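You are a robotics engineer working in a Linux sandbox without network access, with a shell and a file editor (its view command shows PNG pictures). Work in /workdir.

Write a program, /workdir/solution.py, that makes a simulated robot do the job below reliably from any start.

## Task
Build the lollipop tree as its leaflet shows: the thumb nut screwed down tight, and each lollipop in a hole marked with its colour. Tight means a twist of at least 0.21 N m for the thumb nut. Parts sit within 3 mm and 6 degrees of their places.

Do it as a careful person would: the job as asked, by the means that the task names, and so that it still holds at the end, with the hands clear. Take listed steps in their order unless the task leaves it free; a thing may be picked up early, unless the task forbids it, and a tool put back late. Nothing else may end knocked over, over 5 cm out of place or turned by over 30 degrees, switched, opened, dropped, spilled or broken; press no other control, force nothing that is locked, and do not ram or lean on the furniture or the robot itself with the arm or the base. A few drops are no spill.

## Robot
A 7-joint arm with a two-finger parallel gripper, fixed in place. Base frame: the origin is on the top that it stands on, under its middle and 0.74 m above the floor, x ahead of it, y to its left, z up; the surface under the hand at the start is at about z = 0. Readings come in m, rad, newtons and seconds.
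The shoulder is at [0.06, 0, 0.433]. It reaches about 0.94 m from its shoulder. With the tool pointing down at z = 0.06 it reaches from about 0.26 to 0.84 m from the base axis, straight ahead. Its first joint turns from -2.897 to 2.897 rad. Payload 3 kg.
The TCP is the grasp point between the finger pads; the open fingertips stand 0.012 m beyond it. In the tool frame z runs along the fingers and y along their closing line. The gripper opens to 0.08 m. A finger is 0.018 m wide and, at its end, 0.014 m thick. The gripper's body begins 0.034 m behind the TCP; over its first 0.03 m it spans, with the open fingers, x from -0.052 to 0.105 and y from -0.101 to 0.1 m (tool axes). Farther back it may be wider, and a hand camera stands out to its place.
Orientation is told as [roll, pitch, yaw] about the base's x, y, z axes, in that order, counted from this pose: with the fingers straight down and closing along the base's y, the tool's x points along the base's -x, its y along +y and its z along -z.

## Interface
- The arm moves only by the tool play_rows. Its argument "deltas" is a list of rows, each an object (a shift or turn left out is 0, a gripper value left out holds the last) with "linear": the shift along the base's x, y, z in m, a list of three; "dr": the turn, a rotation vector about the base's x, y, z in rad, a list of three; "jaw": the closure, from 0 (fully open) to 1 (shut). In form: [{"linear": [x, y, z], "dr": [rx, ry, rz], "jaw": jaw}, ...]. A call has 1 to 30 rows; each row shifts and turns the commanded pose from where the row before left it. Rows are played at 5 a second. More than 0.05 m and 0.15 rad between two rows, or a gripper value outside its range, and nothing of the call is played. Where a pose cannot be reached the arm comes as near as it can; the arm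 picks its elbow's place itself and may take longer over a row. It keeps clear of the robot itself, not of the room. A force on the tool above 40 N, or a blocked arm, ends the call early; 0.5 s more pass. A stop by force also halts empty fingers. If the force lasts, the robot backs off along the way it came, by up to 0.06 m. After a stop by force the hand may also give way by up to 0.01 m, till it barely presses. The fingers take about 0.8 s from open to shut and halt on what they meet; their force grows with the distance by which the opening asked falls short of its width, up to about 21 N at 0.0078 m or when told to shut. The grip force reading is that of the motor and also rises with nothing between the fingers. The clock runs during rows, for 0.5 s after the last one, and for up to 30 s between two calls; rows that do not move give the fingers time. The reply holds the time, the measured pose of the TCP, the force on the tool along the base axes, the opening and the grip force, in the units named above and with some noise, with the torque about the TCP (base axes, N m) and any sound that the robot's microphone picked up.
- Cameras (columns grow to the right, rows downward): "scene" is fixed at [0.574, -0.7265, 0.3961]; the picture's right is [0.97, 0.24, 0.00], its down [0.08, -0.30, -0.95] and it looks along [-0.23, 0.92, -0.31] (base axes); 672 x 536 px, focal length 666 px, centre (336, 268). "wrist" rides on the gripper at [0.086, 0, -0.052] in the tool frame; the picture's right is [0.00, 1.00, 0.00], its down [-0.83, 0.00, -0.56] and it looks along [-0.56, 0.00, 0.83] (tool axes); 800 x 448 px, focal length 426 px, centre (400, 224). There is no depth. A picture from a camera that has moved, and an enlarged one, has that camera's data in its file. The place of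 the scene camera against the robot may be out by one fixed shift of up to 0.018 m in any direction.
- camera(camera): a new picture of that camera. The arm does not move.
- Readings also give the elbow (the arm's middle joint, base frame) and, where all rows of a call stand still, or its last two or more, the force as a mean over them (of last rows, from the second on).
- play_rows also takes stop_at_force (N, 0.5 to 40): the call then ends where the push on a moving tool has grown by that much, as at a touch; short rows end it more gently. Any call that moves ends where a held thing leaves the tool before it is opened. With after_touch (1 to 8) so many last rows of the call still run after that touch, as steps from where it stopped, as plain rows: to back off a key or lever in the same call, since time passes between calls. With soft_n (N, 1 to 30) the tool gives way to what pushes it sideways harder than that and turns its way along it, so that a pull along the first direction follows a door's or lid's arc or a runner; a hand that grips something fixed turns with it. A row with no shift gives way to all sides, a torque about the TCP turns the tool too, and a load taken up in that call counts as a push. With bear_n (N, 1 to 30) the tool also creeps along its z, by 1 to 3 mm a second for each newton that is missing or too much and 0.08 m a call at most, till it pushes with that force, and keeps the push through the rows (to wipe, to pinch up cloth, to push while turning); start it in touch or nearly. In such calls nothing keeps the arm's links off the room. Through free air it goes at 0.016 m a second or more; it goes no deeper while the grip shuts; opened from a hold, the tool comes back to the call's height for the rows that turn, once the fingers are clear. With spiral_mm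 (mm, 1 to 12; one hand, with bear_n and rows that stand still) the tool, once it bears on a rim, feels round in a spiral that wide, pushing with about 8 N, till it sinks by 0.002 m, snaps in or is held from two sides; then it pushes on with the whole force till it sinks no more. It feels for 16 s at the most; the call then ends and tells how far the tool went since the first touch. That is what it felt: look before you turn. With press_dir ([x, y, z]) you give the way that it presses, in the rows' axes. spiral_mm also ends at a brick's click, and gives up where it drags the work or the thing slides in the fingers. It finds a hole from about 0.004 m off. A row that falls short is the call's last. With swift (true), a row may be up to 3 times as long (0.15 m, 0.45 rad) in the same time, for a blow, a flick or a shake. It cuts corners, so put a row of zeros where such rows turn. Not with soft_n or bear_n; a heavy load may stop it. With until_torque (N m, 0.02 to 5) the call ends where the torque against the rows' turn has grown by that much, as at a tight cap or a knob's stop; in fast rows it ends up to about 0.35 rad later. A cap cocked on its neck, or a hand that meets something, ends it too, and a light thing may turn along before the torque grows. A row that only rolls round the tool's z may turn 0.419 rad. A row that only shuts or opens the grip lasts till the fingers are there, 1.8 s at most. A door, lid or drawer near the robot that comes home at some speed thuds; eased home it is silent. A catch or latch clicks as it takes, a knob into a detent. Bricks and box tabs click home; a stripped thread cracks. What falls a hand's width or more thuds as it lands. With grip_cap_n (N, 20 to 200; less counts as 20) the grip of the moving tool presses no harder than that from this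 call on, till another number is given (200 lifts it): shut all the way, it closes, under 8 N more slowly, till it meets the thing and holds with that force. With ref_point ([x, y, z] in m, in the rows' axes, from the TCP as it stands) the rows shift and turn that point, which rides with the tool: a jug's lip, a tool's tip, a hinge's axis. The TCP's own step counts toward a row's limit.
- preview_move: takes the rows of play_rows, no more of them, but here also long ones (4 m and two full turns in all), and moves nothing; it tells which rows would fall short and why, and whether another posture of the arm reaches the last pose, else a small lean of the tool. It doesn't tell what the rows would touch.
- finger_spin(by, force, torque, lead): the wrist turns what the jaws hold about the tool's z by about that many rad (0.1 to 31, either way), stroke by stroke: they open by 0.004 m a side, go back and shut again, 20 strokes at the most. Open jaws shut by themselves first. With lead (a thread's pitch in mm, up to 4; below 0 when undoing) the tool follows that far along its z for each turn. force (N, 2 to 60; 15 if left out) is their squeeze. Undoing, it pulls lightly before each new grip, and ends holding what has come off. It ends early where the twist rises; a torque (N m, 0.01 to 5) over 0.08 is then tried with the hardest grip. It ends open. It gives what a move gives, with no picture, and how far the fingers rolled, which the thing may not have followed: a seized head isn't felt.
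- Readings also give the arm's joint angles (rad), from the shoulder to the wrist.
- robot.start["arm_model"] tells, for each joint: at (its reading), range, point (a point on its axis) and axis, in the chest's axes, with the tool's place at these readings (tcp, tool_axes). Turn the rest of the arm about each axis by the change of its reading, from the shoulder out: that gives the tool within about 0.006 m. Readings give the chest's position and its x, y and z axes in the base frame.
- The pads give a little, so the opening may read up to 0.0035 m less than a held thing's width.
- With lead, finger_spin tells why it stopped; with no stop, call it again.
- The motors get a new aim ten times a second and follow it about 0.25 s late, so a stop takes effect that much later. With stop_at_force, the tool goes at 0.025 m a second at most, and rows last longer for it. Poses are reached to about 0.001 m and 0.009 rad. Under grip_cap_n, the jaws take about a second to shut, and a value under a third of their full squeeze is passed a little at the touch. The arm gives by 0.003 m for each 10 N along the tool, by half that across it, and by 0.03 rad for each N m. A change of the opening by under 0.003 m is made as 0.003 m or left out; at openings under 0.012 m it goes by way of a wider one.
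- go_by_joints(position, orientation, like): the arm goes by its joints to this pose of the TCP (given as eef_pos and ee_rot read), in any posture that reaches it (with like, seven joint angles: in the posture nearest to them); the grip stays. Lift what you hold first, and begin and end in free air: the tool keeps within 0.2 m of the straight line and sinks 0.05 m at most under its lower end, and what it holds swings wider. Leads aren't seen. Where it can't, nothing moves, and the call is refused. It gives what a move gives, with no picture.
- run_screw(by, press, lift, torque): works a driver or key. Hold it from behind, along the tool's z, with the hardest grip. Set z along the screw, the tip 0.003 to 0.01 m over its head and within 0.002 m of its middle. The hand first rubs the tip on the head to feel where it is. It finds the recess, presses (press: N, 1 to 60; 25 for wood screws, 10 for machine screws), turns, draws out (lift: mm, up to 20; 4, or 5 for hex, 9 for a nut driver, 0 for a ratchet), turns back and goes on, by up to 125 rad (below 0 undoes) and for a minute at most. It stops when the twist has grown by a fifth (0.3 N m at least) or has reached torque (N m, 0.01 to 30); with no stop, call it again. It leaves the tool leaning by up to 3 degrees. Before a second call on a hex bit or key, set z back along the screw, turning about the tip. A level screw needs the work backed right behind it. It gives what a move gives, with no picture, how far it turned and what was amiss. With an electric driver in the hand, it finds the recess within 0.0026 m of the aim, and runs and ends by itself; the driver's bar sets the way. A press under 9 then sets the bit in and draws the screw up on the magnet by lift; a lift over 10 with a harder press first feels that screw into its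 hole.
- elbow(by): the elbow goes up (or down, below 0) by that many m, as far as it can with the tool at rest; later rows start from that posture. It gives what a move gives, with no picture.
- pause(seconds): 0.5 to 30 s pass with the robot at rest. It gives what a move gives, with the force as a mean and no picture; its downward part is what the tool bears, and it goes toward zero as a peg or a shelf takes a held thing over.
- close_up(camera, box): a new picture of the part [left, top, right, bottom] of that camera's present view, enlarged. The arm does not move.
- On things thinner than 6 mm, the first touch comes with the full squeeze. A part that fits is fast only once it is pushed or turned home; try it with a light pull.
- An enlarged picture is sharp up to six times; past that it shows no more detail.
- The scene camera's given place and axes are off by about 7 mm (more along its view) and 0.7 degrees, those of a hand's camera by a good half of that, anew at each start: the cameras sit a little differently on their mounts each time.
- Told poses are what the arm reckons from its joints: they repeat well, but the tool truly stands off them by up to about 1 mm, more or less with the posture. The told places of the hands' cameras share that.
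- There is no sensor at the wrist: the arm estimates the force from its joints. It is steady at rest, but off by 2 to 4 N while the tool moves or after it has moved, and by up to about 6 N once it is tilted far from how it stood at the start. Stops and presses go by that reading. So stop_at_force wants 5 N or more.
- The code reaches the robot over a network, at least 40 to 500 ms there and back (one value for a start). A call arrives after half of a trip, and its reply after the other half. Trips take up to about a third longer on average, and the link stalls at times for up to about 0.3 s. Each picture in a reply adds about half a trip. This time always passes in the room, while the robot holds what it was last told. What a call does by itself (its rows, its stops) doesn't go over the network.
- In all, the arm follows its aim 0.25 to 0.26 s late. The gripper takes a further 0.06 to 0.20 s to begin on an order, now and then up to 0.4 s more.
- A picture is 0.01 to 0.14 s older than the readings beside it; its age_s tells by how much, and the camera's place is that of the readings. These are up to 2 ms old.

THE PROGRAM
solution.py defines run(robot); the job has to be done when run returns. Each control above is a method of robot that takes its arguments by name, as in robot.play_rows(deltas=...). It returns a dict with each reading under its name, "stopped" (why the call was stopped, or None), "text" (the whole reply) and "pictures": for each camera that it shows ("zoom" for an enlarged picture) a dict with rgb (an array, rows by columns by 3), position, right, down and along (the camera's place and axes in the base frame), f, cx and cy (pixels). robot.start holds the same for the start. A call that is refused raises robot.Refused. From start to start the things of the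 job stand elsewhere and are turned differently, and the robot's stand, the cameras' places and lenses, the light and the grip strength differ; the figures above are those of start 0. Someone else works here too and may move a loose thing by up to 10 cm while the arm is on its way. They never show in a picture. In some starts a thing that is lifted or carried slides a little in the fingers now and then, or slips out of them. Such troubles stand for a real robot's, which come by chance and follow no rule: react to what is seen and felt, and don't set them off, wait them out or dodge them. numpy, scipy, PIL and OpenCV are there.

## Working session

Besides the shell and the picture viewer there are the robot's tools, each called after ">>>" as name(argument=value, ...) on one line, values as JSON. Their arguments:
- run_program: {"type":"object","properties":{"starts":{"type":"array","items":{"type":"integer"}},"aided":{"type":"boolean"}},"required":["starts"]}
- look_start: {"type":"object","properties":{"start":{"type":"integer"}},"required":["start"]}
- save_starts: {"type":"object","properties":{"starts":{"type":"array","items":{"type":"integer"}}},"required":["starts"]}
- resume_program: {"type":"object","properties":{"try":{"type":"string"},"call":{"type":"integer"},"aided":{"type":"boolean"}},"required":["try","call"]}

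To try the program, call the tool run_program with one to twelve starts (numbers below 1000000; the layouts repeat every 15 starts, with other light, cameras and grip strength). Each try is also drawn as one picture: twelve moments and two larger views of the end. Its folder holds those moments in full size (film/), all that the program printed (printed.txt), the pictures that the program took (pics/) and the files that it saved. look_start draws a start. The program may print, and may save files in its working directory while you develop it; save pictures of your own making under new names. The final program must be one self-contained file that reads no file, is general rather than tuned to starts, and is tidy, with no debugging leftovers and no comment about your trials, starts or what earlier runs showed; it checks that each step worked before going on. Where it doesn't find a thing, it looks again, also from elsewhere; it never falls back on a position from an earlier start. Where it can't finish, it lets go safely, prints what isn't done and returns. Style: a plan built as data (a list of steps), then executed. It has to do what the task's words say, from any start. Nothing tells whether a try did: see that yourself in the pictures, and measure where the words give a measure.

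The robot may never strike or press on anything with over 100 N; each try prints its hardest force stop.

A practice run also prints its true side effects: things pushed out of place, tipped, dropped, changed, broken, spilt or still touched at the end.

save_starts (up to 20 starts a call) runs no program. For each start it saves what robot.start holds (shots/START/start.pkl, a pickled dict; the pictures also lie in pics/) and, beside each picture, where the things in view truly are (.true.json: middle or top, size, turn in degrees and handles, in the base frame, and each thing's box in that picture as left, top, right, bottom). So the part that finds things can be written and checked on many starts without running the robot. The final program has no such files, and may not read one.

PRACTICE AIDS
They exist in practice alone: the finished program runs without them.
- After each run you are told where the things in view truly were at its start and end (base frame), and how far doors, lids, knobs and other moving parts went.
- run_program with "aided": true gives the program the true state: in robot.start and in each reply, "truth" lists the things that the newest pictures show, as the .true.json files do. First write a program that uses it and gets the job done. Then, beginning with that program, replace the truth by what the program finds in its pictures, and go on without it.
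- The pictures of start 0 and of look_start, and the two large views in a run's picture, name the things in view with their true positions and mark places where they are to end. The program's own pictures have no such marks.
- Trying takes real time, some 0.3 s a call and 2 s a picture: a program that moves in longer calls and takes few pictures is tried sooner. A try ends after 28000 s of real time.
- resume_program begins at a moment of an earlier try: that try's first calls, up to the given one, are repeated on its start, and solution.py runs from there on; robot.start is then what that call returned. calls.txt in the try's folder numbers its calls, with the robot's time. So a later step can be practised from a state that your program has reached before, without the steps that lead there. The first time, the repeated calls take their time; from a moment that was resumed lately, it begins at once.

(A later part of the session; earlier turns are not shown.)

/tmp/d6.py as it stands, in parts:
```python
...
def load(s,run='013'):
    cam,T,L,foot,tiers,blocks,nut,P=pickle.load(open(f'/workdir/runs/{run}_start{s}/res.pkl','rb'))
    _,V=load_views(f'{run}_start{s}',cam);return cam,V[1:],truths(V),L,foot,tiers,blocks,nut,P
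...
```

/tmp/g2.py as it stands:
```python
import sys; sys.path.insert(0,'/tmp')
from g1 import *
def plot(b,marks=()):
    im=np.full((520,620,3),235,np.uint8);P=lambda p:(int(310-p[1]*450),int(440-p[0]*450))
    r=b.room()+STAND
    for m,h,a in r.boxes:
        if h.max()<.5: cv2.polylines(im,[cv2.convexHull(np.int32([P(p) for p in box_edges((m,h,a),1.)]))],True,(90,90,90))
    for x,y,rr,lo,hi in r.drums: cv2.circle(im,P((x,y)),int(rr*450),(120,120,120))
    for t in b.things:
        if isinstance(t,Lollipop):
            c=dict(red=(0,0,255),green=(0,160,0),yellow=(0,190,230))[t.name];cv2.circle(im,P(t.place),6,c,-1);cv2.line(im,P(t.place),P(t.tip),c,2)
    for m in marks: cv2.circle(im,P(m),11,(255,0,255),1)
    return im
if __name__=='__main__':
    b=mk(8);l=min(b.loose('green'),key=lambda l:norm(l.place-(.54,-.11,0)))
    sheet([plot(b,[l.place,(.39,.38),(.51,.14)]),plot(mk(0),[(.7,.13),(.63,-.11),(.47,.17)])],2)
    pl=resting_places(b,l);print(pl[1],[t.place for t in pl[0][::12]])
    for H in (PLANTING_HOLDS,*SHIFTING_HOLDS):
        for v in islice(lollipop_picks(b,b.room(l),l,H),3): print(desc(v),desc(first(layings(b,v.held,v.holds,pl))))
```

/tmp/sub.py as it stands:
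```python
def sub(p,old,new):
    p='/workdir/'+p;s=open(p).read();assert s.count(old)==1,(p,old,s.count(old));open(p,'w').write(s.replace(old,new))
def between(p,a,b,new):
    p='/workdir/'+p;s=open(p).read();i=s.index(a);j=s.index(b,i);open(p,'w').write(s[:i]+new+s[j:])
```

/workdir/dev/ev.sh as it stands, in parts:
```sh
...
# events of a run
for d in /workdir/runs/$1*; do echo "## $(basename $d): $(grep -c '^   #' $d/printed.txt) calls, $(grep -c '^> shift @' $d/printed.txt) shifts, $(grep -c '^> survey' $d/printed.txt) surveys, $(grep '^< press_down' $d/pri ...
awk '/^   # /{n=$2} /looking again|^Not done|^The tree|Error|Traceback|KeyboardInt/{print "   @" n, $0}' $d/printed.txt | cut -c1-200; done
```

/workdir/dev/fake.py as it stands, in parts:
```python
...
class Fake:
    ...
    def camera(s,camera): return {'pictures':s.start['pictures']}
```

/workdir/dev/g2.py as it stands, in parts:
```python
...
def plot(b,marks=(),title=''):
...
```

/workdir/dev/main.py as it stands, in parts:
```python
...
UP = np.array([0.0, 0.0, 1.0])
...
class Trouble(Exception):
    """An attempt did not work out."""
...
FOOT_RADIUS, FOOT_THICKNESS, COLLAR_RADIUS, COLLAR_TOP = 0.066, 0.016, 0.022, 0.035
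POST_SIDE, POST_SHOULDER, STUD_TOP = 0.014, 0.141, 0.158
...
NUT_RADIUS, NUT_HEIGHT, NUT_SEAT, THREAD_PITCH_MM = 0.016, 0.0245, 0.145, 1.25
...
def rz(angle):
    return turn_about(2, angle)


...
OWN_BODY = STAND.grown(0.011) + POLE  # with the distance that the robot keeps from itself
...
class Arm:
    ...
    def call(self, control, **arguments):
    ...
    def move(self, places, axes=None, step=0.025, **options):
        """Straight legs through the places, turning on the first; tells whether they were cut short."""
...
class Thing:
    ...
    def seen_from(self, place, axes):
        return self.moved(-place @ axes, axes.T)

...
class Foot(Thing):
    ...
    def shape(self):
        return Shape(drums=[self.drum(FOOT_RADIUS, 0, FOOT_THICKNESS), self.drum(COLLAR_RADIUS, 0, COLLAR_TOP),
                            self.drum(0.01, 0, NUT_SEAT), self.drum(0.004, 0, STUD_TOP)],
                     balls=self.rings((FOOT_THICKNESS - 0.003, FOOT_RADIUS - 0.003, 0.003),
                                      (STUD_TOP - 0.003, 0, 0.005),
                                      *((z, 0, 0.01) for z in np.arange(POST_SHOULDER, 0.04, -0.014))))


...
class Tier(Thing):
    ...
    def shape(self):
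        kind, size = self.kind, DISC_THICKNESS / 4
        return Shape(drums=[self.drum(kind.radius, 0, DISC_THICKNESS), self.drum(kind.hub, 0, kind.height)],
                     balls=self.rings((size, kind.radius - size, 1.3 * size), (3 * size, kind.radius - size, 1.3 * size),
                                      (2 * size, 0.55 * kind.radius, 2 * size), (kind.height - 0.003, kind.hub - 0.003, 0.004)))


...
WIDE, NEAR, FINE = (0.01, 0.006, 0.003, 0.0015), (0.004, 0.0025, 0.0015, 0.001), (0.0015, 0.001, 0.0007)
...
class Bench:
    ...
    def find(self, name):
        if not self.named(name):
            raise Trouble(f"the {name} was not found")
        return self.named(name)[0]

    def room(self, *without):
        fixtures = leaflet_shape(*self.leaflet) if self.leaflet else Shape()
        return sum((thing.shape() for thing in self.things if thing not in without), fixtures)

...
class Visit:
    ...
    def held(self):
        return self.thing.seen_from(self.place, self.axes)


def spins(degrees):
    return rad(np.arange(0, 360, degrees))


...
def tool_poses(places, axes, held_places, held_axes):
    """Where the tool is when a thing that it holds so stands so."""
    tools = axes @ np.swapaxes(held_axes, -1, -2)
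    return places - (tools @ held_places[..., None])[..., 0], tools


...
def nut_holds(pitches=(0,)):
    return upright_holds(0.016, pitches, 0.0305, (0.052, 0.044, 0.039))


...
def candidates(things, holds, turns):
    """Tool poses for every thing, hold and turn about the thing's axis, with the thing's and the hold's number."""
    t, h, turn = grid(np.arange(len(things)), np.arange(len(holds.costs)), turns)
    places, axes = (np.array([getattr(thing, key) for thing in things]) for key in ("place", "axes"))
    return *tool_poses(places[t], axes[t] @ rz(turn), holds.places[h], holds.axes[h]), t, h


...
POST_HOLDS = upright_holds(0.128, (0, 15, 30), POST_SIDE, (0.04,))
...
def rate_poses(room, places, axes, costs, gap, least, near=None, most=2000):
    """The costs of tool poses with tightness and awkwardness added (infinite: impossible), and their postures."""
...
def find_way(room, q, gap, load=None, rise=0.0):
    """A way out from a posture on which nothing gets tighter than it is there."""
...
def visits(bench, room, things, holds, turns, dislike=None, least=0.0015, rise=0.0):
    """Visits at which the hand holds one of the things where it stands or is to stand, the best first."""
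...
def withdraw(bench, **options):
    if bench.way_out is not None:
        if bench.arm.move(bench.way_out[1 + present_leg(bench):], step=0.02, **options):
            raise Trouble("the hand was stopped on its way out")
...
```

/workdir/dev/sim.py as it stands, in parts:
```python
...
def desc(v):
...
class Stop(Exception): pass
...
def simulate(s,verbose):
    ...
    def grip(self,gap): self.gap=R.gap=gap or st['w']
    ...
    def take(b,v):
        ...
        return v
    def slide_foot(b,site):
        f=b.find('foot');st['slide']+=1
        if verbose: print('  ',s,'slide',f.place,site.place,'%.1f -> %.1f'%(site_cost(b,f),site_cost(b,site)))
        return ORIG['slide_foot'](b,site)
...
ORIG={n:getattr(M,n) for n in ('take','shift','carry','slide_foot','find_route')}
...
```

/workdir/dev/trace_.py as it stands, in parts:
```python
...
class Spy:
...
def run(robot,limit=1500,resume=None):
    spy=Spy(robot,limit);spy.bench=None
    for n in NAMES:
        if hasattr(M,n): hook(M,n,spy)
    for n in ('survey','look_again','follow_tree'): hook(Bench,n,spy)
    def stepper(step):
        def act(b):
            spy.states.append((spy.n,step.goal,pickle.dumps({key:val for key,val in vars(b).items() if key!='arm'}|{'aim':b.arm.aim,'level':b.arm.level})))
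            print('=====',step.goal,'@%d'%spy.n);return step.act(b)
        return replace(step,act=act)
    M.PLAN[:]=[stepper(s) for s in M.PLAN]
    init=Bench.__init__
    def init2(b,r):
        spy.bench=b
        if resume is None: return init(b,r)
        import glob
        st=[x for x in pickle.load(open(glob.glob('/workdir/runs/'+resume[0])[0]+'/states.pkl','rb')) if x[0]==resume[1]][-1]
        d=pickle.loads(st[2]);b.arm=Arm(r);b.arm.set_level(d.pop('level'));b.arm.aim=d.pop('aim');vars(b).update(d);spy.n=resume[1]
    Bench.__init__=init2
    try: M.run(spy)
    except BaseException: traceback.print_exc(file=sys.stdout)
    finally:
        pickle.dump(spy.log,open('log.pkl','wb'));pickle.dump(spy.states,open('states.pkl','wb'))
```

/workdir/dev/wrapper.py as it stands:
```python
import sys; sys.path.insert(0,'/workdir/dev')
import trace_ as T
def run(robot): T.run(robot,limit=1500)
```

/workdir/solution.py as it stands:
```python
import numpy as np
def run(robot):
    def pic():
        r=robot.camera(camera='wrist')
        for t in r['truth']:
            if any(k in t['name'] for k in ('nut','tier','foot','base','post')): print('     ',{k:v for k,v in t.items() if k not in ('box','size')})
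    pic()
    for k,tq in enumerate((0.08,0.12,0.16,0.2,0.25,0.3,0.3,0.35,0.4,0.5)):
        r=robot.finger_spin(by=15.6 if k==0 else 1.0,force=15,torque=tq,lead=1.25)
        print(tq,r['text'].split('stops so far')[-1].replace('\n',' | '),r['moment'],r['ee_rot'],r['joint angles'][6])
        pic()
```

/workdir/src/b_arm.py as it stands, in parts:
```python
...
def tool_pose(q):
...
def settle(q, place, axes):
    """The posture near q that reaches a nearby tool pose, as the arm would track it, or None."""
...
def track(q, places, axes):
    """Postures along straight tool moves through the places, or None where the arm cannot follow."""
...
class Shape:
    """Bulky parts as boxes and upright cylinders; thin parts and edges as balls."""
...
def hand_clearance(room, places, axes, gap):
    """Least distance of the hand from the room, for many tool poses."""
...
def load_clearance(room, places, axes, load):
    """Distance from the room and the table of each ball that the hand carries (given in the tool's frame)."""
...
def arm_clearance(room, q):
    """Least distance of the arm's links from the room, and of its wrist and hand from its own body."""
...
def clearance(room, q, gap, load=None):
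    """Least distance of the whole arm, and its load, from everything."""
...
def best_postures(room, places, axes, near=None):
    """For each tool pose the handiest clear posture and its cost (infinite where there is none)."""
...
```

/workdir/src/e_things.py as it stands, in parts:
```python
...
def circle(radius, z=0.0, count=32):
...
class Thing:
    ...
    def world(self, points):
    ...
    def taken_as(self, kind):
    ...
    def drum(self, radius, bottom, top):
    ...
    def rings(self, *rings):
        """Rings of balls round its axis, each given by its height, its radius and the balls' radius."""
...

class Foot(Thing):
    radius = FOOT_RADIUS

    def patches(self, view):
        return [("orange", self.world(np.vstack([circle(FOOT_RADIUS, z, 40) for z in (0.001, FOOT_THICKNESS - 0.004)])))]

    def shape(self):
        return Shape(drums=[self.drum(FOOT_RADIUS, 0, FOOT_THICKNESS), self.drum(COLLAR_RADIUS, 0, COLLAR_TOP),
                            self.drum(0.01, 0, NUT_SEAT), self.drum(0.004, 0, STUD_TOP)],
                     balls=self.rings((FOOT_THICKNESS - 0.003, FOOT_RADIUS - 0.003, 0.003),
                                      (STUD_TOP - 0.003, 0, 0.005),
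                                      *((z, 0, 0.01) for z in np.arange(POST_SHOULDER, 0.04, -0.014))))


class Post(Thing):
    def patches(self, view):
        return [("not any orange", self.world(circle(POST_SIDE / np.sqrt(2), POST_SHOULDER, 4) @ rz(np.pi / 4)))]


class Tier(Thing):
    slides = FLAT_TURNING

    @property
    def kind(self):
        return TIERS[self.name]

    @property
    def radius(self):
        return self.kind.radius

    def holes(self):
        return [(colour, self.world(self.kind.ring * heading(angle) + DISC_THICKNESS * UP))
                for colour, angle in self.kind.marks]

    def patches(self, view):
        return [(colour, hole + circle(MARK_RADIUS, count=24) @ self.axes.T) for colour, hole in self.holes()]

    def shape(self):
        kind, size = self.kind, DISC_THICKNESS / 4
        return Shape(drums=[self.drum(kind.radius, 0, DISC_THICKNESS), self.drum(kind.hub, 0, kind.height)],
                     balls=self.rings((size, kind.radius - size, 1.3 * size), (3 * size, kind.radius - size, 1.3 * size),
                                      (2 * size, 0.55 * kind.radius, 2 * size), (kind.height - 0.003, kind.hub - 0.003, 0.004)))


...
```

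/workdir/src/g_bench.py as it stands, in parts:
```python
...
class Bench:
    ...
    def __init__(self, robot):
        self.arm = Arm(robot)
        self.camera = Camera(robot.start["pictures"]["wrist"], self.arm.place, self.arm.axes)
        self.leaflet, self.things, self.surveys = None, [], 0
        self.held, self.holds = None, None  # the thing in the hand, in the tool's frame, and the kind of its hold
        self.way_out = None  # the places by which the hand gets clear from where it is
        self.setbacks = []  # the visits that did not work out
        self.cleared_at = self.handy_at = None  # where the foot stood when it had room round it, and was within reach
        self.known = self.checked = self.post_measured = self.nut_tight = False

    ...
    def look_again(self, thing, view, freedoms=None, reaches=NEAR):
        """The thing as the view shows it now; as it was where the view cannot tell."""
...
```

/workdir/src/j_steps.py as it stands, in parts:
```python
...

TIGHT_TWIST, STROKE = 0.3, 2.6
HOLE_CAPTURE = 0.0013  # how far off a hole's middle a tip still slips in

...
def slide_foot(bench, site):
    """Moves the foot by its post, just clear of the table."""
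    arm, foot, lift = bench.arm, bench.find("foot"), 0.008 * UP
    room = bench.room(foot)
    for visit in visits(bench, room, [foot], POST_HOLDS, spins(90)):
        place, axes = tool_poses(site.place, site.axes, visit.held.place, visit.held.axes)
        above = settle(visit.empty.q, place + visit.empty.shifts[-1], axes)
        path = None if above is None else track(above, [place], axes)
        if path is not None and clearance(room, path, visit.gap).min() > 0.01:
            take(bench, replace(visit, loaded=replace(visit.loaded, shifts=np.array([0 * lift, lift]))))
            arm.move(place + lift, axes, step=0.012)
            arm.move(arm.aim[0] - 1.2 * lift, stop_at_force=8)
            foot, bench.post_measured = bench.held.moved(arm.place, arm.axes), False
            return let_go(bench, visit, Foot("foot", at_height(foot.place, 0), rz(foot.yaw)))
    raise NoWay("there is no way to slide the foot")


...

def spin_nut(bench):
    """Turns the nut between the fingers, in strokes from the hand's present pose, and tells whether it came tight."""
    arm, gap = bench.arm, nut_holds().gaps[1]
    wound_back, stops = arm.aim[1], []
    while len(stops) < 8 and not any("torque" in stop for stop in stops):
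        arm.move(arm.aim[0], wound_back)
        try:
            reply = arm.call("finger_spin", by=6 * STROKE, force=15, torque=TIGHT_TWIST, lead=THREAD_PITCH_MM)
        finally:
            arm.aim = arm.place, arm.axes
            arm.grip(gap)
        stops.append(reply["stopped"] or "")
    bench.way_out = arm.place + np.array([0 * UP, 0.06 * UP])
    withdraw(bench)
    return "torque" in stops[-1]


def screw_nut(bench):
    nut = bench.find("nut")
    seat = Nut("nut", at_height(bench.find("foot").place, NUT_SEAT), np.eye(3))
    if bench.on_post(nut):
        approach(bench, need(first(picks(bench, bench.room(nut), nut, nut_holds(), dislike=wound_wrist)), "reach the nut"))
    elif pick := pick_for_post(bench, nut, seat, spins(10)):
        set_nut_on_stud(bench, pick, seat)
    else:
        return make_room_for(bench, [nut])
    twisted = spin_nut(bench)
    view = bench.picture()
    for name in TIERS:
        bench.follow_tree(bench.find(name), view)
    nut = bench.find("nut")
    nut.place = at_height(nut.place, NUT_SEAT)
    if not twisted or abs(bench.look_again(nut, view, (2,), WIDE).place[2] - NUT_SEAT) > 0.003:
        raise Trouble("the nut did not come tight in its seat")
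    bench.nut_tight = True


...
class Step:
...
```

```bash
cd /workdir; cp dev/wrapper.py solution.py; grep -v "tier" runs/022_start30/printed.txt | cut -c1-200
```

```text
      {'name': 'lollipop tree foot', 'centre': [0.347, 0.208, 0.079], 'yaw': 12.0, 'tilt': 0, 'foot_top_z': [0.0, 0.158]}
      {'name': 'thumb nut', 'centre': [0.347, 0.208, 0.16], 'yaw': -35.0, 'tilt': 0, 'foot_top_z': [0.147, 0.173]}
0.08 : 1, the hardest at 40 N | fingers rolled: 11.065 | strokes: 6 | stopped: the twist at the wrist rose to the torque asked for [-0.08, -0.14, 0.03] [0.0, -0.007, 0.815] -0.347
      {'name': 'lollipop tree foot', 'centre': [0.347, 0.207, 0.079], 'yaw': 12.0, 'tilt': 0, 'foot_top_z': [0.0, 0.158]}
      {'name': 'thumb nut', 'centre': [0.347, 0.207, 0.158], 'yaw': 31.0, 'tilt': 0, 'foot_top_z': [0.145, 0.17]}
0.12 : 1, the hardest at 40 N | fingers rolled: 0.017 | strokes: 2 | stopped: the twist at the wrist rose to the torque asked for [-0.18, 0.05, 0.07] [0.0, -0.007, 0.803] -0.335
      {'name': 'lollipop tree foot', 'centre': [0.347, 0.207, 0.079], 'yaw': 12.0, 'tilt': 0, 'foot_top_z': [0.0, 0.158]}
      {'name': 'thumb nut', 'centre': [0.347, 0.207, 0.158], 'yaw': 30.0, 'tilt': 0, 'foot_top_z': [0.145, 0.17]}
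0.16 : 1, the hardest at 40 N | fingers rolled: 0.017 | strokes: 2 | stopped: the twist at the wrist rose to the torque asked for [0.04, -0.02, 0.03] [0.002, -0.007, 0.693] -0.234
      {'name': 'lollipop tree foot', 'centre': [0.347, 0.207, 0.079], 'yaw': 12.0, 'tilt': 0, 'foot_top_z': [0.0, 0.158]}
      {'name': 'thumb nut', 'centre': [0.347, 0.207, 0.158], 'yaw': 24.0, 'tilt': 0, 'foot_top_z': [0.145, 0.17]}
0.2 : 1, the hardest at 40 N | fingers rolled: 0.017 | strokes: 2 | stopped: the twist at the wrist rose to the torque asked for [-0.02, 0.21, 0.04] [0.002, -0.009, 0.637] -0.178
      {'name': 'lollipop tree foot', 'centre': [0.347, 0.207, 0.079], 'yaw': 12.0, 'tilt': 0, 'foot_top_z': [0.0, 0.158]}
      {'name': 'thumb nut', 'centre': [0.347, 0.207, 0.158], 'yaw': 21.0, 'tilt': 0, 'foot_top_z': [0.145, 0.17]}
0.25 : 1, the hardest at 40 N | fingers rolled: 0.017 | strokes: 2 | stopped: the twist at the wrist rose to the torque asked for [0.13, -0.01, 0.14] [0.0, -0.009, 0.52] -0.065
      {'name': 'lollipop tree foot', 'centre': [0.347, 0.207, 0.079], 'yaw': 12.0, 'tilt': 0, 'foot_top_z': [0.0, 0.158]}
      {'name': 'thumb nut', 'centre': [0.347, 0.207, 0.158], 'yaw': 15.0, 'tilt': 0, 'foot_top_z': [0.145, 0.17]}
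0.3 : 1, the hardest at 40 N | fingers rolled: 0.017 | strokes: 2 | stopped: the twist at the wrist rose to the torque asked for [0.11, -0.05, 0.01] [-0.002, -0.01, 0.487] -0.024
      {'name': 'lollipop tree foot', 'centre': [0.347, 0.207, 0.079], 'yaw': 12.0, 'tilt': 0, 'foot_top_z': [0.0, 0.158]}
      {'name': 'thumb nut', 'centre': [0.347, 0.207, 0.158], 'yaw': 14.0, 'tilt': 0, 'foot_top_z': [0.145, 0.17]}
0.3 : 1, the hardest at 40 N | fingers rolled: 0.017 | strokes: 2 | stopped: the twist at the wrist rose to the torque asked for [0.25, 0.22, -0.01] [-0.002, -0.007, 0.379] 0.082
      {'name': 'lollipop tree foot', 'centre': [0.347, 0.207, 0.079], 'yaw': 12.0, 'tilt': 0, 'foot_top_z': [0.0, 0.158]}
      {'name': 'thumb nut', 'centre': [0.347, 0.207, 0.158], 'yaw': 8.0, 'tilt': 0, 'foot_top_z': [0.145, 0.17]}
0.35 : 1, the hardest at 40 N | fingers rolled: 0.017 | strokes: 2 | stopped: the twist at the wrist rose to the torque asked for [0.36, -0.02, -0.02] [0.0, -0.003, 0.356] 0.099
      {'name': 'lollipop tree foot', 'centre': [0.346, 0.207, 0.079], 'yaw': 12.0, 'tilt': 0, 'foot_top_z': [0.0, 0.158]}
      {'name': 'thumb nut', 'centre': [0.346, 0.207, 0.158], 'yaw': 6.0, 'tilt': 0, 'foot_top_z': [0.145, 0.17]}
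0.4 : 1, the hardest at 40 N | fingers rolled: 0.977 | strokes: 2 [-0.07, 0.23, 0.14] [0.0, -0.002, -0.625] 1.131
      {'name': 'lollipop tree foot', 'centre': [0.346, 0.207, 0.079], 'yaw': 7.0, 'tilt': 0, 'foot_top_z': [0.0, 0.158]}
      {'name': 'thumb nut', 'centre': [0.346, 0.207, 0.158], 'yaw': -1.0, 'tilt': 0, 'foot_top_z': [0.145, 0.17]}
0.5 : 1, the hardest at 40 N | fingers rolled: 0.995 | strokes: 1 [0.16, 0.21, 0.07] [0.0, 0.002, -1.632] 2.061
      {'name': 'lollipop tree foot', 'centre': [0.346, 0.207, 0.079], 'yaw': 6.0, 'tilt': 0, 'foot_top_z': [0.0, 0.158]}
      {'name': 'thumb nut', 'centre': [0.346, 0.207, 0.158], 'yaw': -3.0, 'tilt': 0, 'foot_top_z': [0.145, 0.17]}
```

```bash
cd /workdir; python - <<'EOF'
import pickle,glob,numpy as np
for f in sorted(glob.glob('runs/*/log.pkl')):
    L=pickle.load(open(f,'rb'))
    g=[(e[2]['grip_force'],e[2]['finger_gap']) for e in L if isinstance(e[2],dict) and 'grip_force' in e[2] and e[2]['finger_gap']>0.02]
    if g and max(g)[0]>5: print(f,max(g))
EOF
```

```text
runs/006_start8/log.pkl (24.5, 0.0301)
runs/007_start8/log.pkl (24.4, 0.0301)
runs/009_start8/log.pkl (24.5, 0.0258)
runs/014_start8/log.pkl (24.7, 0.0258)
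runs/015_start8/log.pkl (24.1, 0.0248)
runs/016_start16/log.pkl (29.6, 0.0252)
runs/016_start20/log.pkl (45.8, 0.0352)
runs/016_start24/log.pkl (45.1, 0.0255)
runs/021_start30/log.pkl (43.7, 0.0353)
runs/021_start32/log.pkl (36.7, 0.0248)
runs/021_start33/log.pkl (45.7, 0.0257)
runs/021_start39/log.pkl (32.9, 0.0248)
```

```bash
cd /workdir; python - <<'EOF'
import pickle,glob,numpy as np
for f in sorted(glob.glob('runs/*/log.pkl')):
    L=pickle.load(open(f,'rb'))
    s=[(e[1],e[2]['text'].split('fingers rolled')[-1].replace('\n',' | ')[:60],e[2]['eef_pos'][2]) for e in L if e[0]=='finger_spin' and isinstance(e[2],dict)]
    if s:
        print(f)
        for x in s: print('   ',x)
EOF
ls runs; grep -l "finger_spin" runs/*/calls.txt
```

```text
runs/006_start8/log.pkl
    ({'by': 31, 'lead': 1.25, 'torque': 0.3, 'force': 15}, ': 18.326 | strokes: 7', 0.1657)
    ({'by': 31, 'lead': 1.25, 'torque': 0.3, 'force': 15}, ': 15.708 | strokes: 6', 0.1633)
    ({'by': 31, 'lead': 1.25, 'torque': 0.3, 'force': 15}, ': 3.648 | strokes: 4 | stopped: the twist at the wrist rose ', 0.1627)
runs/014_start8/log.pkl
    ({'by': 31, 'force': 15, 'torque': 0.3, 'lead': 1.25}, ': 17.802 | strokes: 7', 0.1687)
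    ({'by': 31, 'force': 15, 'torque': 0.3, 'lead': 1.25}, ': 15.708 | strokes: 6', 0.1661)
    ({'by': 31, 'force': 15, 'torque': 0.3, 'lead': 1.25}, ': 6.353 | strokes: 5 | stopped: the twist at the wrist rose ', 0.1659)
runs/016_start16/log.pkl
    ({'by': 31, 'force': 15, 'torque': 0.3, 'lead': 1.25}, ': 17.279 | strokes: 7', 0.1644)
    ({'by': 31, 'force': 15, 'torque': 0.3, 'lead': 1.25}, ': 15.708 | strokes: 6', 0.1614)
    ({'by': 31, 'force': 15, 'torque': 0.3, 'lead': 1.25}, ': 4.992 | strokes: 4 | stopped: the twist at the wrist rose ', 0.1602)
runs/016_start20/log.pkl
    ({'by': 31, 'force': 15, 'torque': 0.3, 'lead': 1.25}, ': 17.104 | strokes: 6', 0.1641)
    ({'by': 31, 'force': 15, 'torque': 0.3, 'lead': 1.25}, ': 15.882 | strokes: 6', 0.1597)
    ({'by': 31, 'force': 15, 'torque': 0.3, 'lead': 1.25}, ': 4.817 | strokes: 4 | stopped: the twist at the wrist rose ', 0.1581)
runs/016_start24/log.pkl
    ({'by': 31, 'force': 15, 'torque': 0.3, 'lead': 1.25}, ': 0.367 | strokes: 1', 0.1689)
    ({'by': 31, 'force': 15, 'torque': 0.3, 'lead': 1.25}, ': 17.453 | strokes: 7', 0.1672)
    ({'by': 31, 'force': 15, 'torque': 0.3, 'lead': 1.25}, ': 15.708 | strokes: 6', 0.1661)
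    ({'by': 31, 'force': 15, 'torque': 0.3, 'lead': 1.25}, ': 4.538 | strokes: 5 | stopped: the twist at the wrist rose ', 0.1652)
runs/021_start30/log.pkl
    ({'by': 15.600000000000001, 'force': 15, 'torque': 0.3, 'lead': 1.25}, ': 15.603 | strokes: 6', 0.169)
    ({'by': 15.600000000000001, 'force': 15, 'torque': 0.3, 'lead': 1.25}, ': 15.603 | strokes: 6', 0.1658)
    ({'by': 15.600000000000001, 'force': 15, 'torque': 0.3, 'lead': 1.25}, ': 11.502 | strokes: 6 | stopped: the twist at the wrist rose', 0.1628)
    ({'by': 15.600000000000001, 'force': 15, 'torque': 0.3, 'lead': 1.25}, ': 0.017 | strokes: 2 | stopped: the twist at the wrist rose ', 0.1612)
runs/021_start32/log.pkl
    ({'by': 15.600000000000001, 'force': 15, 'torque': 0.3, 'lead': 1.25}, ': 15.603 | strokes: 6', 0.1661)
    ({'by': 15.600000000000001, 'force': 15, 'torque': 0.3, 'lead': 1.25}, ': 15.603 | strokes: 6', 0.1621)
    ({'by': 15.600000000000001, 'force': 15, 'torque': 0.3, 'lead': 1.25}, ': 6.493 | strokes: 5 | stopped: the twist at the wrist rose ', 0.1614)
    ({'by': 15.600000000000001, 'force': 15, 'torque': 0.3, 'lead': 1.25}, ': 0.035 | strokes: 2 | stopped: the twist at the wrist rose ', 0.1611)
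runs/021_start33/log.pkl
    ({'by': 15.600000000000001, 'force': 15, 'torque': 0.3, 'lead': 1.25}, ': 15.603 | strokes: 6', 0.1661)
    ({'by': 15.600000000000001, 'force': 15, 'torque': 0.3, 'lead': 1.25}, ': 15.603 | strokes: 6', 0.1641)
    ({'by': 15.600000000000001, 'force': 15, 'torque': 0.3, 'lead': 1.25}, ': 7.365 | strokes: 4 | stopped: the twist at the wrist rose ', 0.1624)
    ({'by': 15.600000000000001, 'force': 15, 'torque': 0.3, 'lead': 1.25}, ': 0.035 | strokes: 2 | stopped: the twist at the wrist rose ', 0.1618)
runs/021_start39/log.pkl
    ({'by': 15.600000000000001, 'force': 15, 'torque': 0.3, 'lead': 1.25}, ': 15.603 | strokes: 6', 0.1665)
    ({'by': 15.600000000000001, 'force': 15, 'torque': 0.3, 'lead': 1.25}, ': 15.603 | strokes: 6', 0.1632)
    ({'by': 15.600000000000001, 'force': 15, 'torque': 0.3, 'lead': 1.25}, ': 7.226 | strokes: 5 | stopped: the twist at the wrist rose ', 0.1613)
    ({'by': 15.600000000000001, 'force': 15, 'torque': 0.3, 'lead': 1.25}, ': 0.035 | strokes: 2 | stopped: the twist at the wrist rose ', 0.1613)
002_start1
003_start0
004_start0
005_start8
006_start8
007_start8
008_start8
009_start8
010_start0
010_start1
010_start2
010_start3
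010_start4
010_start5
010_start6
010_start7
011_start0
011_start1
011_start2
011_start3
011_start4
011_start5
011_start6
011_start7
012_start10
012_start11
012_start12
012_start13
012_start14
012_start8
012_start9
013_start0
013_start14
013_start9
014_start8
015_start8
016_start16
016_start20
016_start24
017_start24
018_start24
019_start20
020_start20
021_start30
021_start32
021_start33
021_start39
022_start30
runs/006_start8/calls.txt
runs/007_start8/calls.txt
runs/008_start8/calls.txt
runs/009_start8/calls.txt
runs/014_start8/calls.txt
runs/016_start16/calls.txt
runs/016_start20/calls.txt
runs/016_start24/calls.txt
runs/017_start24/calls.txt
runs/018_start24/calls.txt
runs/019_start20/calls.txt
runs/020_start20/calls.txt
runs/021_start30/calls.txt
runs/021_start32/calls.txt
runs/021_start33/calls.txt
runs/021_start39/calls.txt
runs/022_start30/calls.txt
```

```bash
cd /workdir; grep -n -B3 -A2 finger_spin runs/014_start8/calls.txt | cut -c1-100; cat > dev/exp_nut.py <<'EOF'
import numpy as np
def run(robot):
    def pic():
        r=robot.camera(camera='wrist');T={t['name']:t for t in r['truth']}
        return ' '.join('%s %s z%s'%(k[-4:],T[k]['yaw'],T[k]['centre'][2]) for k in ('thumb nut','large tier') if k in T)
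    print(pic())
    for k,tq in enumerate((0.08,0.15,0.2,0.25,0.3,0.3,0.35,0.4,0.5)):
        r=robot.finger_spin(by=15.6 if k==0 else 0.7,force=15,torque=tq,lead=1.25)
        print(tq,r['text'].split('fingers rolled')[-1].replace('\n',' | ')[:45],r['joint angles'][6],pic())
EOF
cp dev/exp_nut.py solution.py
```

```text
137-137 249.4 s play_rows
138-138 251.2 s play_rows
139-139 257.0 s play_rows
140:140 322.4 s finger_spin
141:141 386.7 s finger_spin
142:142 433.0 s finger_spin
143-143 434.4 s play_rows
144-144 434.4 s camera
```

>>> resume_program(try="014_start8", call=141, aided=true)

```text
start 8: the program ran to its end; ended at 547 s after 19 calls; force stops 0; side effects: none; picture: runs/023_start8/film.png
truly, at the start (base frame, m): lollipop tree foot middle [0.408, -0.03, 0.079], turned -49.0 degrees; large tier middle [0.257, 0.131, 0.03], turned -58.0 degrees; small tier middle [0.483, -0.198, 0.025], turned 135.0 degrees; red lollipop middle [0.525, 0.054, 0.008], turned 112.0 degrees; yellow lollipop middle [0.151, 0.36, 0.008], turned 96.0 degrees; red lollipop middle [0.332, -0.173, 0.008], turned -117.0 degrees; yellow lollipop middle [0.523, 0.107, 0.008], turned -7.0 degrees; red lollipop middle [0.394, 0.412, 0.008], turned 154.0 degrees; yellow lollipop middle [0.829, -0.08, 0.008], turned 1.0 degrees; red lollipop middle [0.208, 0.307, 0.008], turned 75.0 degrees; yellow lollipop middle [0.693, -0.003, 0.008], turned 35.0 degrees; green lollipop middle [0.615, 0.048, 0.008], turned 92.0 degrees; green lollipop middle [0.763, -0.244, 0.009], turned -127.0 degrees; green lollipop middle [0.557, -0.141, 0.009], turned -62.0 degrees; green lollipop middle [0.478, 0.184, 0.009], turned 40.0 degrees; thumb nut middle [0.548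, -0.367, 0.013], turned 77.0 degrees
truly, at the end (base frame, m): lollipop tree foot middle [0.407, -0.031, 0.079], turned -50.0 degrees; large tier middle [0.408, -0.031, 0.065], turned -50.0 degrees; small tier middle [0.408, -0.032, 0.12], turned 129.0 degrees; red lollipop middle [0.525, 0.054, 0.008], turned 112.0 degrees; yellow lollipop middle [0.151, 0.36, 0.008], turned 96.0 degrees; red lollipop middle [0.311, -0.22, 0.008], turned -178.0 degrees; yellow lollipop middle [0.428, -0.325, 0.009], turned 134.0 degrees; red lollipop middle [0.394, 0.412, 0.008], turned 154.0 degrees; yellow lollipop middle [0.829, -0.08, 0.008], turned 1.0 degrees; yellow lollipop middle [0.693, -0.003, 0.008], turned 35.0 degrees; green lollipop middle [0.615, 0.048, 0.008], turned 92.0 degrees; green lollipop middle [0.763, -0.244, 0.009], turned -127.0 degrees; green lollipop middle [0.558, -0.14, 0.009], turned -7.0 degrees; green lollipop middle [0.671, -0.362, 0.008], turned -15.0 degrees; thumb nut middle [0.407, -0.031, 0.158], turned -103.0 degrees; wide lollipop block middle [0.633, -0.103, 0.014], turned -45.0 degrees
 nut -77.0 z0.159 tier -49.0 z0.065
0.08 : 5.76 | strokes: 8 | stopped: the twist at t 1.299  nut -83.0 z0.158 tier -49.0 z0.065
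0.15 : 0.157 | strokes: 2 | stopped: the twist at  1.491  nut -97.0 z0.158 tier -49.0 z0.065
0.2 : 0.017 | strokes: 2 | stopped: the twist at  1.494  nut -98.0 z0.158 tier -49.0 z0.065
0.25 : 0.017 | strokes: 2 | stopped: the twist at  1.531  nut -99.0 z0.158 tier -49.0 z0.065
0.3 : 0.698 | strokes: 1 2.093  nut -101.0 z0.158 tier -50.0 z0.065
0.3 : 0.698 | strokes: 1 1.838  nut -101.0 z0.158 tier -50.0 z0.065
0.35 : 0.698 | strokes: 1 1.801  nut -102.0 z0.158 tier -50.0 z0.065
0.4 : 0.698 | strokes: 2 1.597  nut -102.0 z0.158 tier -50.0 z0.065
0.5 : 0.698 | strokes: 1 2.08  nut -103.0 z0.158 tier -50.0 z0.065
```

```bash
cd /workdir/dev; cp wrapper.py ../solution.py; sed -i 's/nut_tight/screwed_down/g' ../src/*.py; cat > /tmp/e.py <<'EOF'
from sub import *
sub('src/g_bench.py','self.known = self.checked = self.post_measured = self.screwed_down = False','self.known = self.checked = self.post_measured = self.screwed_down = self.nut_tight = False')
sub('src/j_steps.py','''TIGHT_TWIST, STROKE = 0.3, 2.6
''','''STROKE, SEATING_TWIST = 2.6, 0.15
TIGHTENING_TWISTS = 0.3, 0.3, 0.26, 0.23, 0.23  # the lower ones are for fingers that slip at the higher ones
''')
between('src/j_steps.py','def spin_nut(bench):','def screw_nut(bench):','''def twist_nut(arm, wound_back, by, force, torque):
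    """Turns the nut in strokes from a pose of the hand, and tells whether the twist rose to the torque."""
    arm.move(arm.aim[0], wound_back)
    try:
        reply = arm.call("finger_spin", by=by, force=force, torque=torque, lead=THREAD_PITCH_MM)
    finally:
        arm.aim = arm.place, arm.axes
        arm.grip(nut_holds().gaps[1])
    return "torque" in (reply["stopped"] or "")


def spin_nut(bench):
    """Runs the nut down, tightens it with the hardest grip, and tells whether it was felt to be tight."""
    twist = partial(twist_nut, bench.arm, bench.arm.aim[1])
    seated = any(twist(6 * STROKE, 15, SEATING_TWIST) for _ in range(6))
    tight = any(twist(STROKE / 2, 60, torque) for torque in TIGHTENING_TWISTS)
    bench.way_out = bench.arm.place + np.array([0 * UP, 0.06 * UP])
    withdraw(bench)
    return seated and tight


''')
sub('src/j_steps.py','''    twisted = spin_nut(bench)
''','''    tight = spin_nut(bench)
''')
sub('src/j_steps.py','''    if not twisted or abs(bench.look_again(nut, view, (2,), WIDE).place[2] - NUT_SEAT) > 0.003:
        raise Trouble("the nut did not come tight in its seat")
    bench.screwed_down = True
''','''    if abs(bench.look_again(nut, view, (2,), WIDE).place[2] - NUT_SEAT) > 0.003:
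        raise Trouble("the nut did not come down to its seat")
    bench.screwed_down, bench.nut_tight = True, tight
''')
sub('src/j_steps.py','''    Step("the thumb nut tight", screw_nut, lambda bench: bench.screwed_down),
''','''    Step("the thumb nut screwed down", screw_nut, lambda bench: bench.screwed_down),
    Step("the thumb nut tight", screw_nut, lambda bench: bench.nut_tight, vital=False, patience=4),
''')
EOF
python /tmp/e.py; ./build.sh; export OMP_NUM_THREADS=1 OPENBLAS_NUM_THREADS=1; cat fake.py; (python sim.py 1 0 1 2 3 4 5 6 7 > /tmp/s1.txt 2>&1 &  python sim.py 1 8 9 10 11 12 13 14 > /tmp/s2.txt 2>&1; wait); grep -hE "^[0-9]+ (ok|BAD)|looking again|Error" /tmp/s1.txt /tmp/s2.txt
```

```text
"""kinematic stand-in for the robot, for testing motion planning offline"""
import sys; sys.path.insert(0,'/workdir/dev')
from main import *
import pickle
class Fake:
    class Refused(Exception): pass
    def __init__(s,n):
        s.start=pickle.load(open(f'/workdir/shots/{n}/start.pkl','rb'));s.q=np.array(s.start['joint angles']);s.gap=.08;s.trace=[s.q];s.n=0
    def reply(s):
        s.n+=1;p,R=tool_pose(s.q);s.trace.append(s.q)
        return {'eef_pos':p,'ee_rot':Rotation.from_matrix(R@DOWN).as_euler('xyz'),'joint angles':s.q,'finger_gap':s.gap,'ft_force':[0,0,0],'stopped':None,'text':''}
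    def go_by_joints(s,position,orientation,like): s.q=np.array(like);return s.reply()
    def play_rows(s,deltas,**k):
        p,R=tool_pose(s.q)
        for r in deltas:
            p=p+r.get('linear',0);R=turned(r.get('dr',(0,0,0)))@R;q=settle(s.q,p,R)
            if q is None: print('   FAKE out of reach',p);return s.reply()|{'text':'out of reach'}
            s.q=q
            if 'jaw' in r:s.gap=.08*(1-r['jaw'])
        return s.reply()
    def camera(s,camera): return {'pictures':s.start['pictures']}
0 ok shift 8 surv 0 high 1 worst 2.45 slide 1 noway 0 calls 263 109s
1 ok shift 6 surv 0 high 3 worst 0.806 slide 1 noway 0 calls 249 93s
2 ok shift 7 surv 0 high 4 worst 1.07 slide 1 noway 0 calls 244 72s
3 ok shift 7 surv 0 high 6 worst 0.819 slide 1 noway 0 calls 264 48s
4 ok shift 10 surv 0 high 1 worst 1.04 slide 0 noway 0 calls 276 71s
5 ok shift 4 surv 0 high 3 worst 1 slide 0 noway 0 calls 231 36s
the foot within reach: there is no way to slide the foot; looking again
the foot within reach: there is no way to slide the foot; looking again
the foot within reach: there is no way to slide the foot; looking again
6 ok shift 7 surv 3 high 2 worst 3.47 slide 3 noway 0 calls 233 100s
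7 ok shift 7 surv 0 high 5 worst 0.731 slide 1 noway 0 calls 241 49s
8 ok shift 6 surv 0 high 5 worst 0.921 slide 0 noway 0 calls 238 66s
room round the foot: there is no free way; looking again
9 ok shift 7 surv 1 high 4 worst 0.983 slide 1 noway 2 calls 245 100s
10 ok shift 7 surv 0 high 4 worst 1.32 slide 1 noway 0 calls 235 79s
11 ok shift 7 surv 0 high 5 worst 0.67 slide 1 noway 0 calls 255 60s
12 ok shift 8 surv 0 high 6 worst 0.896 slide 2 noway 0 calls 265 65s
13 ok shift 7 surv 0 high 4 worst 1.03 slide 1 noway 0 calls 252 56s
14 ok shift 6 surv 0 high 5 worst 0.846 slide 1 noway 0 calls 237 49s
```

```bash
cd /workdir/dev; grep -E "^   6 |^6 " /tmp/s1.txt; grep -E "^   9 |^9 |^room" /tmp/s2.txt; cat > g4.py <<'EOF'
import sys; sys.path.insert(0,'/workdir/dev')
from g2 import *
import sim,main as M
def sf(b,site):
    foot=b.find('foot');room=b.room(foot)
    print('foot',foot.place,np.degrees(foot.yaw),'site',site.place,np.degrees(site.yaw))
    for visit in visits(b, room, [foot], POST_HOLDS, spins(90)):
        place, axes = tool_poses(site.place, site.axes, visit.held.place, visit.held.axes)
        above = settle(visit.empty.q, place + visit.empty.shifts[-1], axes)
        path = None if above is None else track(above, [place], axes)
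        print(desc(visit),above is not None,path is not None and clearance(room, path, visit.gap).min())
    cv2.imwrite('t.png',plot(b,[site.place]))
    places, axes, t, h = candidates([foot], POST_HOLDS, spins(90))
    print(hand_clearance(room+OWN_BODY,places,axes,.04),best_postures(room,places,axes)[1])
    raise sim.Stop
sim.ORIG['slide_foot']=sf
sim.simulate(6,0)
EOF
export OMP_NUM_THREADS=1 OPENBLAS_NUM_THREADS=1; python g4.py
```

```text
   6 shift red [ 0.49 -0.24  0.01] c0.2 gap42 a90 f0 off[0 0 3] legs1/1
   6 shift green [ 0.44 -0.31  0.01] c0.5 gap22 a90 f0 off[-40   0   6] legs1/1
   6 slide [ 0.32 -0.26  0.  ] [ 0.34 -0.34  0.  ] 4.5 -> 1.4
   6 slide [ 0.32 -0.26  0.  ] [ 0.34 -0.34  0.  ] 4.5 -> 1.4
   6 slide [ 0.32 -0.26  0.  ] [ 0.34 -0.34  0.  ] 4.5 -> 1.4
   6 shift red [ 0.3  -0.52  0.01] c2.7 gap13 a-90 f0 off[40  0  9] legs1/1
   6 shift red [ 0.49 -0.05  0.01] c3.5 gap42 a-90 f55 off[-3  0  8] legs1/1
   6 shift yellow [0.31 0.15 0.01] c0.6 gap42 a75 f0 off[0 0 3] legs1/1
   6 shift yellow [ 0.31 -0.6   0.01] c0.8 gap22 a90 f0 off[-40   0   7] legs1/1
   6 shift yellow [ 0.61 -0.53  0.01] c1.7 gap13 a90 f0 off[-50   0   9] legs1/1
6 ok shift 7 surv 3 high 2 worst 3.47 slide 3 noway 0 calls 233 100s
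   9 shift green [ 0.43 -0.24  0.01] c0.3 gap42 a75 f0 off[0 0 3] legs1/1
   9 shift yellow [ 0.17 -0.16  0.01] c1.2 gap22 a90 f0 off[-40   0   8] legs1/1
room round the foot: there is no free way; looking again
   9 shift yellow [ 0.48 -0.19  0.01] c2.1 gap42 a105 f-45 off[0 0 5] legs1/1
   9 shift yellow [ 0.17 -0.16  0.01] c3.4 gap42 a-105 f-45 off[0 0 8] legs1/1
   9 slide [ 0.3  -0.22  0.  ] [ 0.35 -0.26  0.  ] 20.0 -> 1.3
   9 shift yellow [ 0.44 -0.31  0.01] c0.4 gap42 a-90 f0 off[0 0 3] legs2/1
   9 shift red [ 0.47 -0.37  0.01] c1.5 gap32 a-75 f-29 off[0 0 3] legs1/1
   9 shift green [ 0.49 -0.45  0.01] c0.7 gap22 a-135 f0 off[28  0 34] legs1/1
9 ok shift 7 surv 1 high 4 worst 0.983 slide 1 noway 2 calls 245 100s
foot [ 0.32 -0.26  0.  ] -89.96683898947134 site [ 0.341 -0.338  0.   ] -89.96683898947134
[0.097 0.108 0.097 0.108 0.096 0.109 0.095 0.108 0.094 0.111 0.094 0.109] [0.084 0.1   0.086 0.55  0.007 0.007 0.454 0.36  0.009 0.009 0.172 0.168]
6 BAD the foot within reach shift 2 surv -1 high 0 worst 0 slide 1 noway 0 calls 14 14s
```

```bash
cd /workdir/dev; cat > g4.py <<'EOF'
import sys; sys.path.insert(0,'/workdir/dev')
from g2 import *
import sim,main as M
def sf(b,site):
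    foot=b.find('foot');room=b.room(foot)
    places, axes, t, h = candidates([foot], POST_HOLDS, spins(90))
    costs,Q=rate_poses(room,places,axes,POST_HOLDS.costs[h],.04,.0015,b.arm.q)
    print(costs)
    for k in range(4):
        load=foot.seen_from(places[k],axes[k]).shape().balls
        print(load_clearance(room,places[k:k+1],axes[k:k+1],load).min(),find_way(room,Q[k],.014,load),find_way(room+foot.shape(),Q[k],.04))
    raise sim.Stop
sim.ORIG['slide_foot']=sf
sim.simulate(6,0)
EOF
export OMP_NUM_THREADS=1 OPENBLAS_NUM_THREADS=1; python g4.py; python - <<'EOF'
import sys; sys.path.insert(0,'/workdir/dev')
from g2 import *
room,a,b,gap,load=pickle.load(open('/tmp/route9.pkl','rb'))
for q in (a,b):
    p,R=tool_pose(q);print(q,p,R[:,2],clearance(room,q[None],gap,load),arm_clearance(room,q[None]))
EOF
```

```text
[0.062 0.571 0.745 0.599 0.623 0.721 1.225 0.994 1.166 1.236 1.475 1.449]
0.00344286023452878 None Way(shifts=array([[ 0.  ,  0.  ,  0.  ],
       [-0.  ,  0.  ,  0.07]]), q=array([-0.93 ,  0.017,  0.142,  2.825, -0.008,  0.3  ,  0.79 ]))
0.00344286023452878 None Way(shifts=array([[ 0.  ,  0.  ,  0.  ],
       [ 0.  , -0.  ,  0.07]]), q=array([-1.437,  0.022,  0.641,  2.824, -0.044,  0.3  , -0.755]))
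0.00344286023452878 None Way(shifts=array([[ 0.  ,  0.  ,  0.  ],
       [-0.  ,  0.  ,  0.07]]), q=array([-1.421,  0.021,  0.625,  2.824, -0.042,  0.3  , -2.327]))
0.00344286023452878 None Way(shifts=array([[ 0.   ,  0.   ,  0.   ],
       [ 0.   ,  0.   ,  0.008],
       [ 0.046, -0.02 ,  0.008]]), q=array([-0.234,  0.364, -0.38 ,  2.609,  0.61 ,  0.233,  1.952]))
6 BAD the foot within reach shift 2 surv -1 high 0 worst 0 slide 1 noway 0 calls 14 13s
[-1.331  0.868 -0.159  1.728 -0.004  0.568 -1.432] [ 0.107 -0.649  0.086] [-0.124 -0.    -0.992] [0.045] (array([0.09]), array([0.206]))
[-0.832  0.408 -0.247  2.949 -0.677 -0.098 -2.748] [ 0.209 -0.196  0.084] [-0.093  0.094 -0.991] [0.025] (array([0.037]), array([0.045]))
```

```bash
cd /workdir/dev; cat > /tmp/e.py <<'EOF'
from sub import *
between('src/e_things.py','class Foot(Thing):','class Tier(Thing):','''class Post(Thing):
    """The square post with its stud, by itself."""

    def patches(self, view):
        return [("not any orange", self.world(circle(POST_SIDE / np.sqrt(2), POST_SHOULDER, 4) @ rz(np.pi / 4)))]

    def shape(self):
        return Shape(drums=[self.drum(0.01, 0, NUT_SEAT), self.drum(0.004, 0, STUD_TOP)],
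                     balls=self.rings((STUD_TOP - 0.003, 0, 0.005),
                                      *((z, 0, 0.01) for z in np.arange(POST_SHOULDER, 0.04, -0.014))))


class Foot(Post):
    radius = FOOT_RADIUS

    def patches(self, view):
        rim = np.vstack([circle(FOOT_RADIUS, z, 40) for z in (0.001, FOOT_THICKNESS - 0.004)])
        return [("orange", self.world(rim))]

    def shape(self):
        drums = [self.drum(FOOT_RADIUS, 0, FOOT_THICKNESS), self.drum(COLLAR_RADIUS, 0, COLLAR_TOP)]
        rim = self.rings((FOOT_THICKNESS - 0.003, FOOT_RADIUS - 0.003, 0.003))
        return super().shape() + Shape(drums=drums, balls=rim)


''')
sub('src/j_steps.py','''visits(bench, room, [foot], POST_HOLDS, spins(90)):''','''visits(bench, room, [foot.taken_as(Post)], POST_HOLDS, spins(90)):''')
sub('src/j_steps.py','''            take(bench, replace(visit, loaded=replace(visit.loaded, shifts=np.array([0 * lift, lift]))))
''','''            take(bench, replace(visit, thing=foot, loaded=replace(visit.loaded, shifts=np.array([0 * lift, lift]))))
''')
sub('dev/trace_.py','''    spy=Spy(robot,limit);spy.bench=None
''','''    spy=Spy(robot,limit);spy.bench=None;out=sys.stdout;sys.stdout=open('trace.txt','w')
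''')
sub('dev/trace_.py','''        pickle.dump(spy.log,''','''        sys.stdout.close();sys.stdout=out;print(open('trace.txt').read().strip().split('\\n')[-1][:300])
        pickle.dump(spy.log,''')
sub('dev/ev.sh','do echo "## ','do [ -f $d/trace.txt ] && mv $d/trace.txt $d/printed.txt; echo "## ')
EOF
python /tmp/e.py; ./build.sh; export OMP_NUM_THREADS=1 OPENBLAS_NUM_THREADS=1; (python sim.py 1 6 > /tmp/s1.txt 2>&1 &  python sim.py 1 0 > /tmp/s2.txt 2>&1; wait); cat /tmp/s1.txt /tmp/s2.txt; cp wrapper.py ../solution.py
```

```text
   6 shift red [ 0.49 -0.24  0.01] c0.2 gap42 a90 f0 off[0 0 3] legs1/1
   6 shift green [ 0.44 -0.31  0.01] c0.5 gap22 a90 f0 off[-40   0   6] legs1/1
   6 slide [ 0.32 -0.26  0.  ] [ 0.34 -0.34  0.  ] 4.5 -> 1.4
   6 shift nut [ 0.48 -0.38  0.  ] c0.3 gap52 a180 f0 off[ 0  0 16] legs1/1
   6 shift green [ 0.43 -0.38  0.01] c1.6 gap32 a75 f0 off[0 0 3] legs1/1
   6 shift red [ 0.3  -0.52  0.01] c2.7 gap13 a90 f0 off[-40   0   9] legs1/1
   6 shift red [ 0.49 -0.05  0.01] c3.5 gap42 a90 f-55 off[3 0 8] legs1/1
   6 shift yellow [0.31 0.15 0.01] c0.6 gap42 a75 f0 off[0 0 3] legs1/1
   6 shift yellow [ 0.31 -0.6   0.01] c0.9 gap22 a90 f0 off[-40   0   7] legs1/1
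   6 shift yellow [ 0.61 -0.53  0.01] c1.7 gap13 a-90 f0 off[50  0  9] legs3/3
The tree is built.
6 ok shift 9 surv 0 high 3 worst 1.03 slide 1 noway 0 calls 261 70s
   0 shift nut [0.26 0.03 0.  ] c0.5 gap52 a180 f0 off[ 0  0 16] legs1/1
   0 shift red [0.4  0.18 0.01] c0.7 gap42 a-75 f0 off[0 0 3] legs1/1
   0 shift yellow [0.35 0.32 0.01] c0.8 gap42 a90 f-14 off[0 0 3] legs1/1
   0 shift green [0.45 0.21 0.01] c2.3 gap42 a-75 f14 off[0 0 7] legs1/1
   0 shift yellow [0.47 0.17 0.01] c2.3 gap42 a-75 f45 off[-3  0  5] legs1/1
   0 slide [0.27 0.17 0.  ] [0.35 0.17 0.  ] 20.0 -> 2.2
   0 shift green [0.7  0.13 0.01] c0.3 gap42 a-90 f0 off[0 0 3] legs1/1
   0 shift green [0.57 0.06 0.01] c2.5 gap13 a-90 f0 off[40  0  9] legs1/1
   0 shift red [ 0.63 -0.11  0.01] c0.2 gap42 a-75 f0 off[0 0 3] legs2/1
The tree is built.
0 ok shift 8 surv 0 high 1 worst 2.45 slide 1 noway 0 calls 263 82s
```

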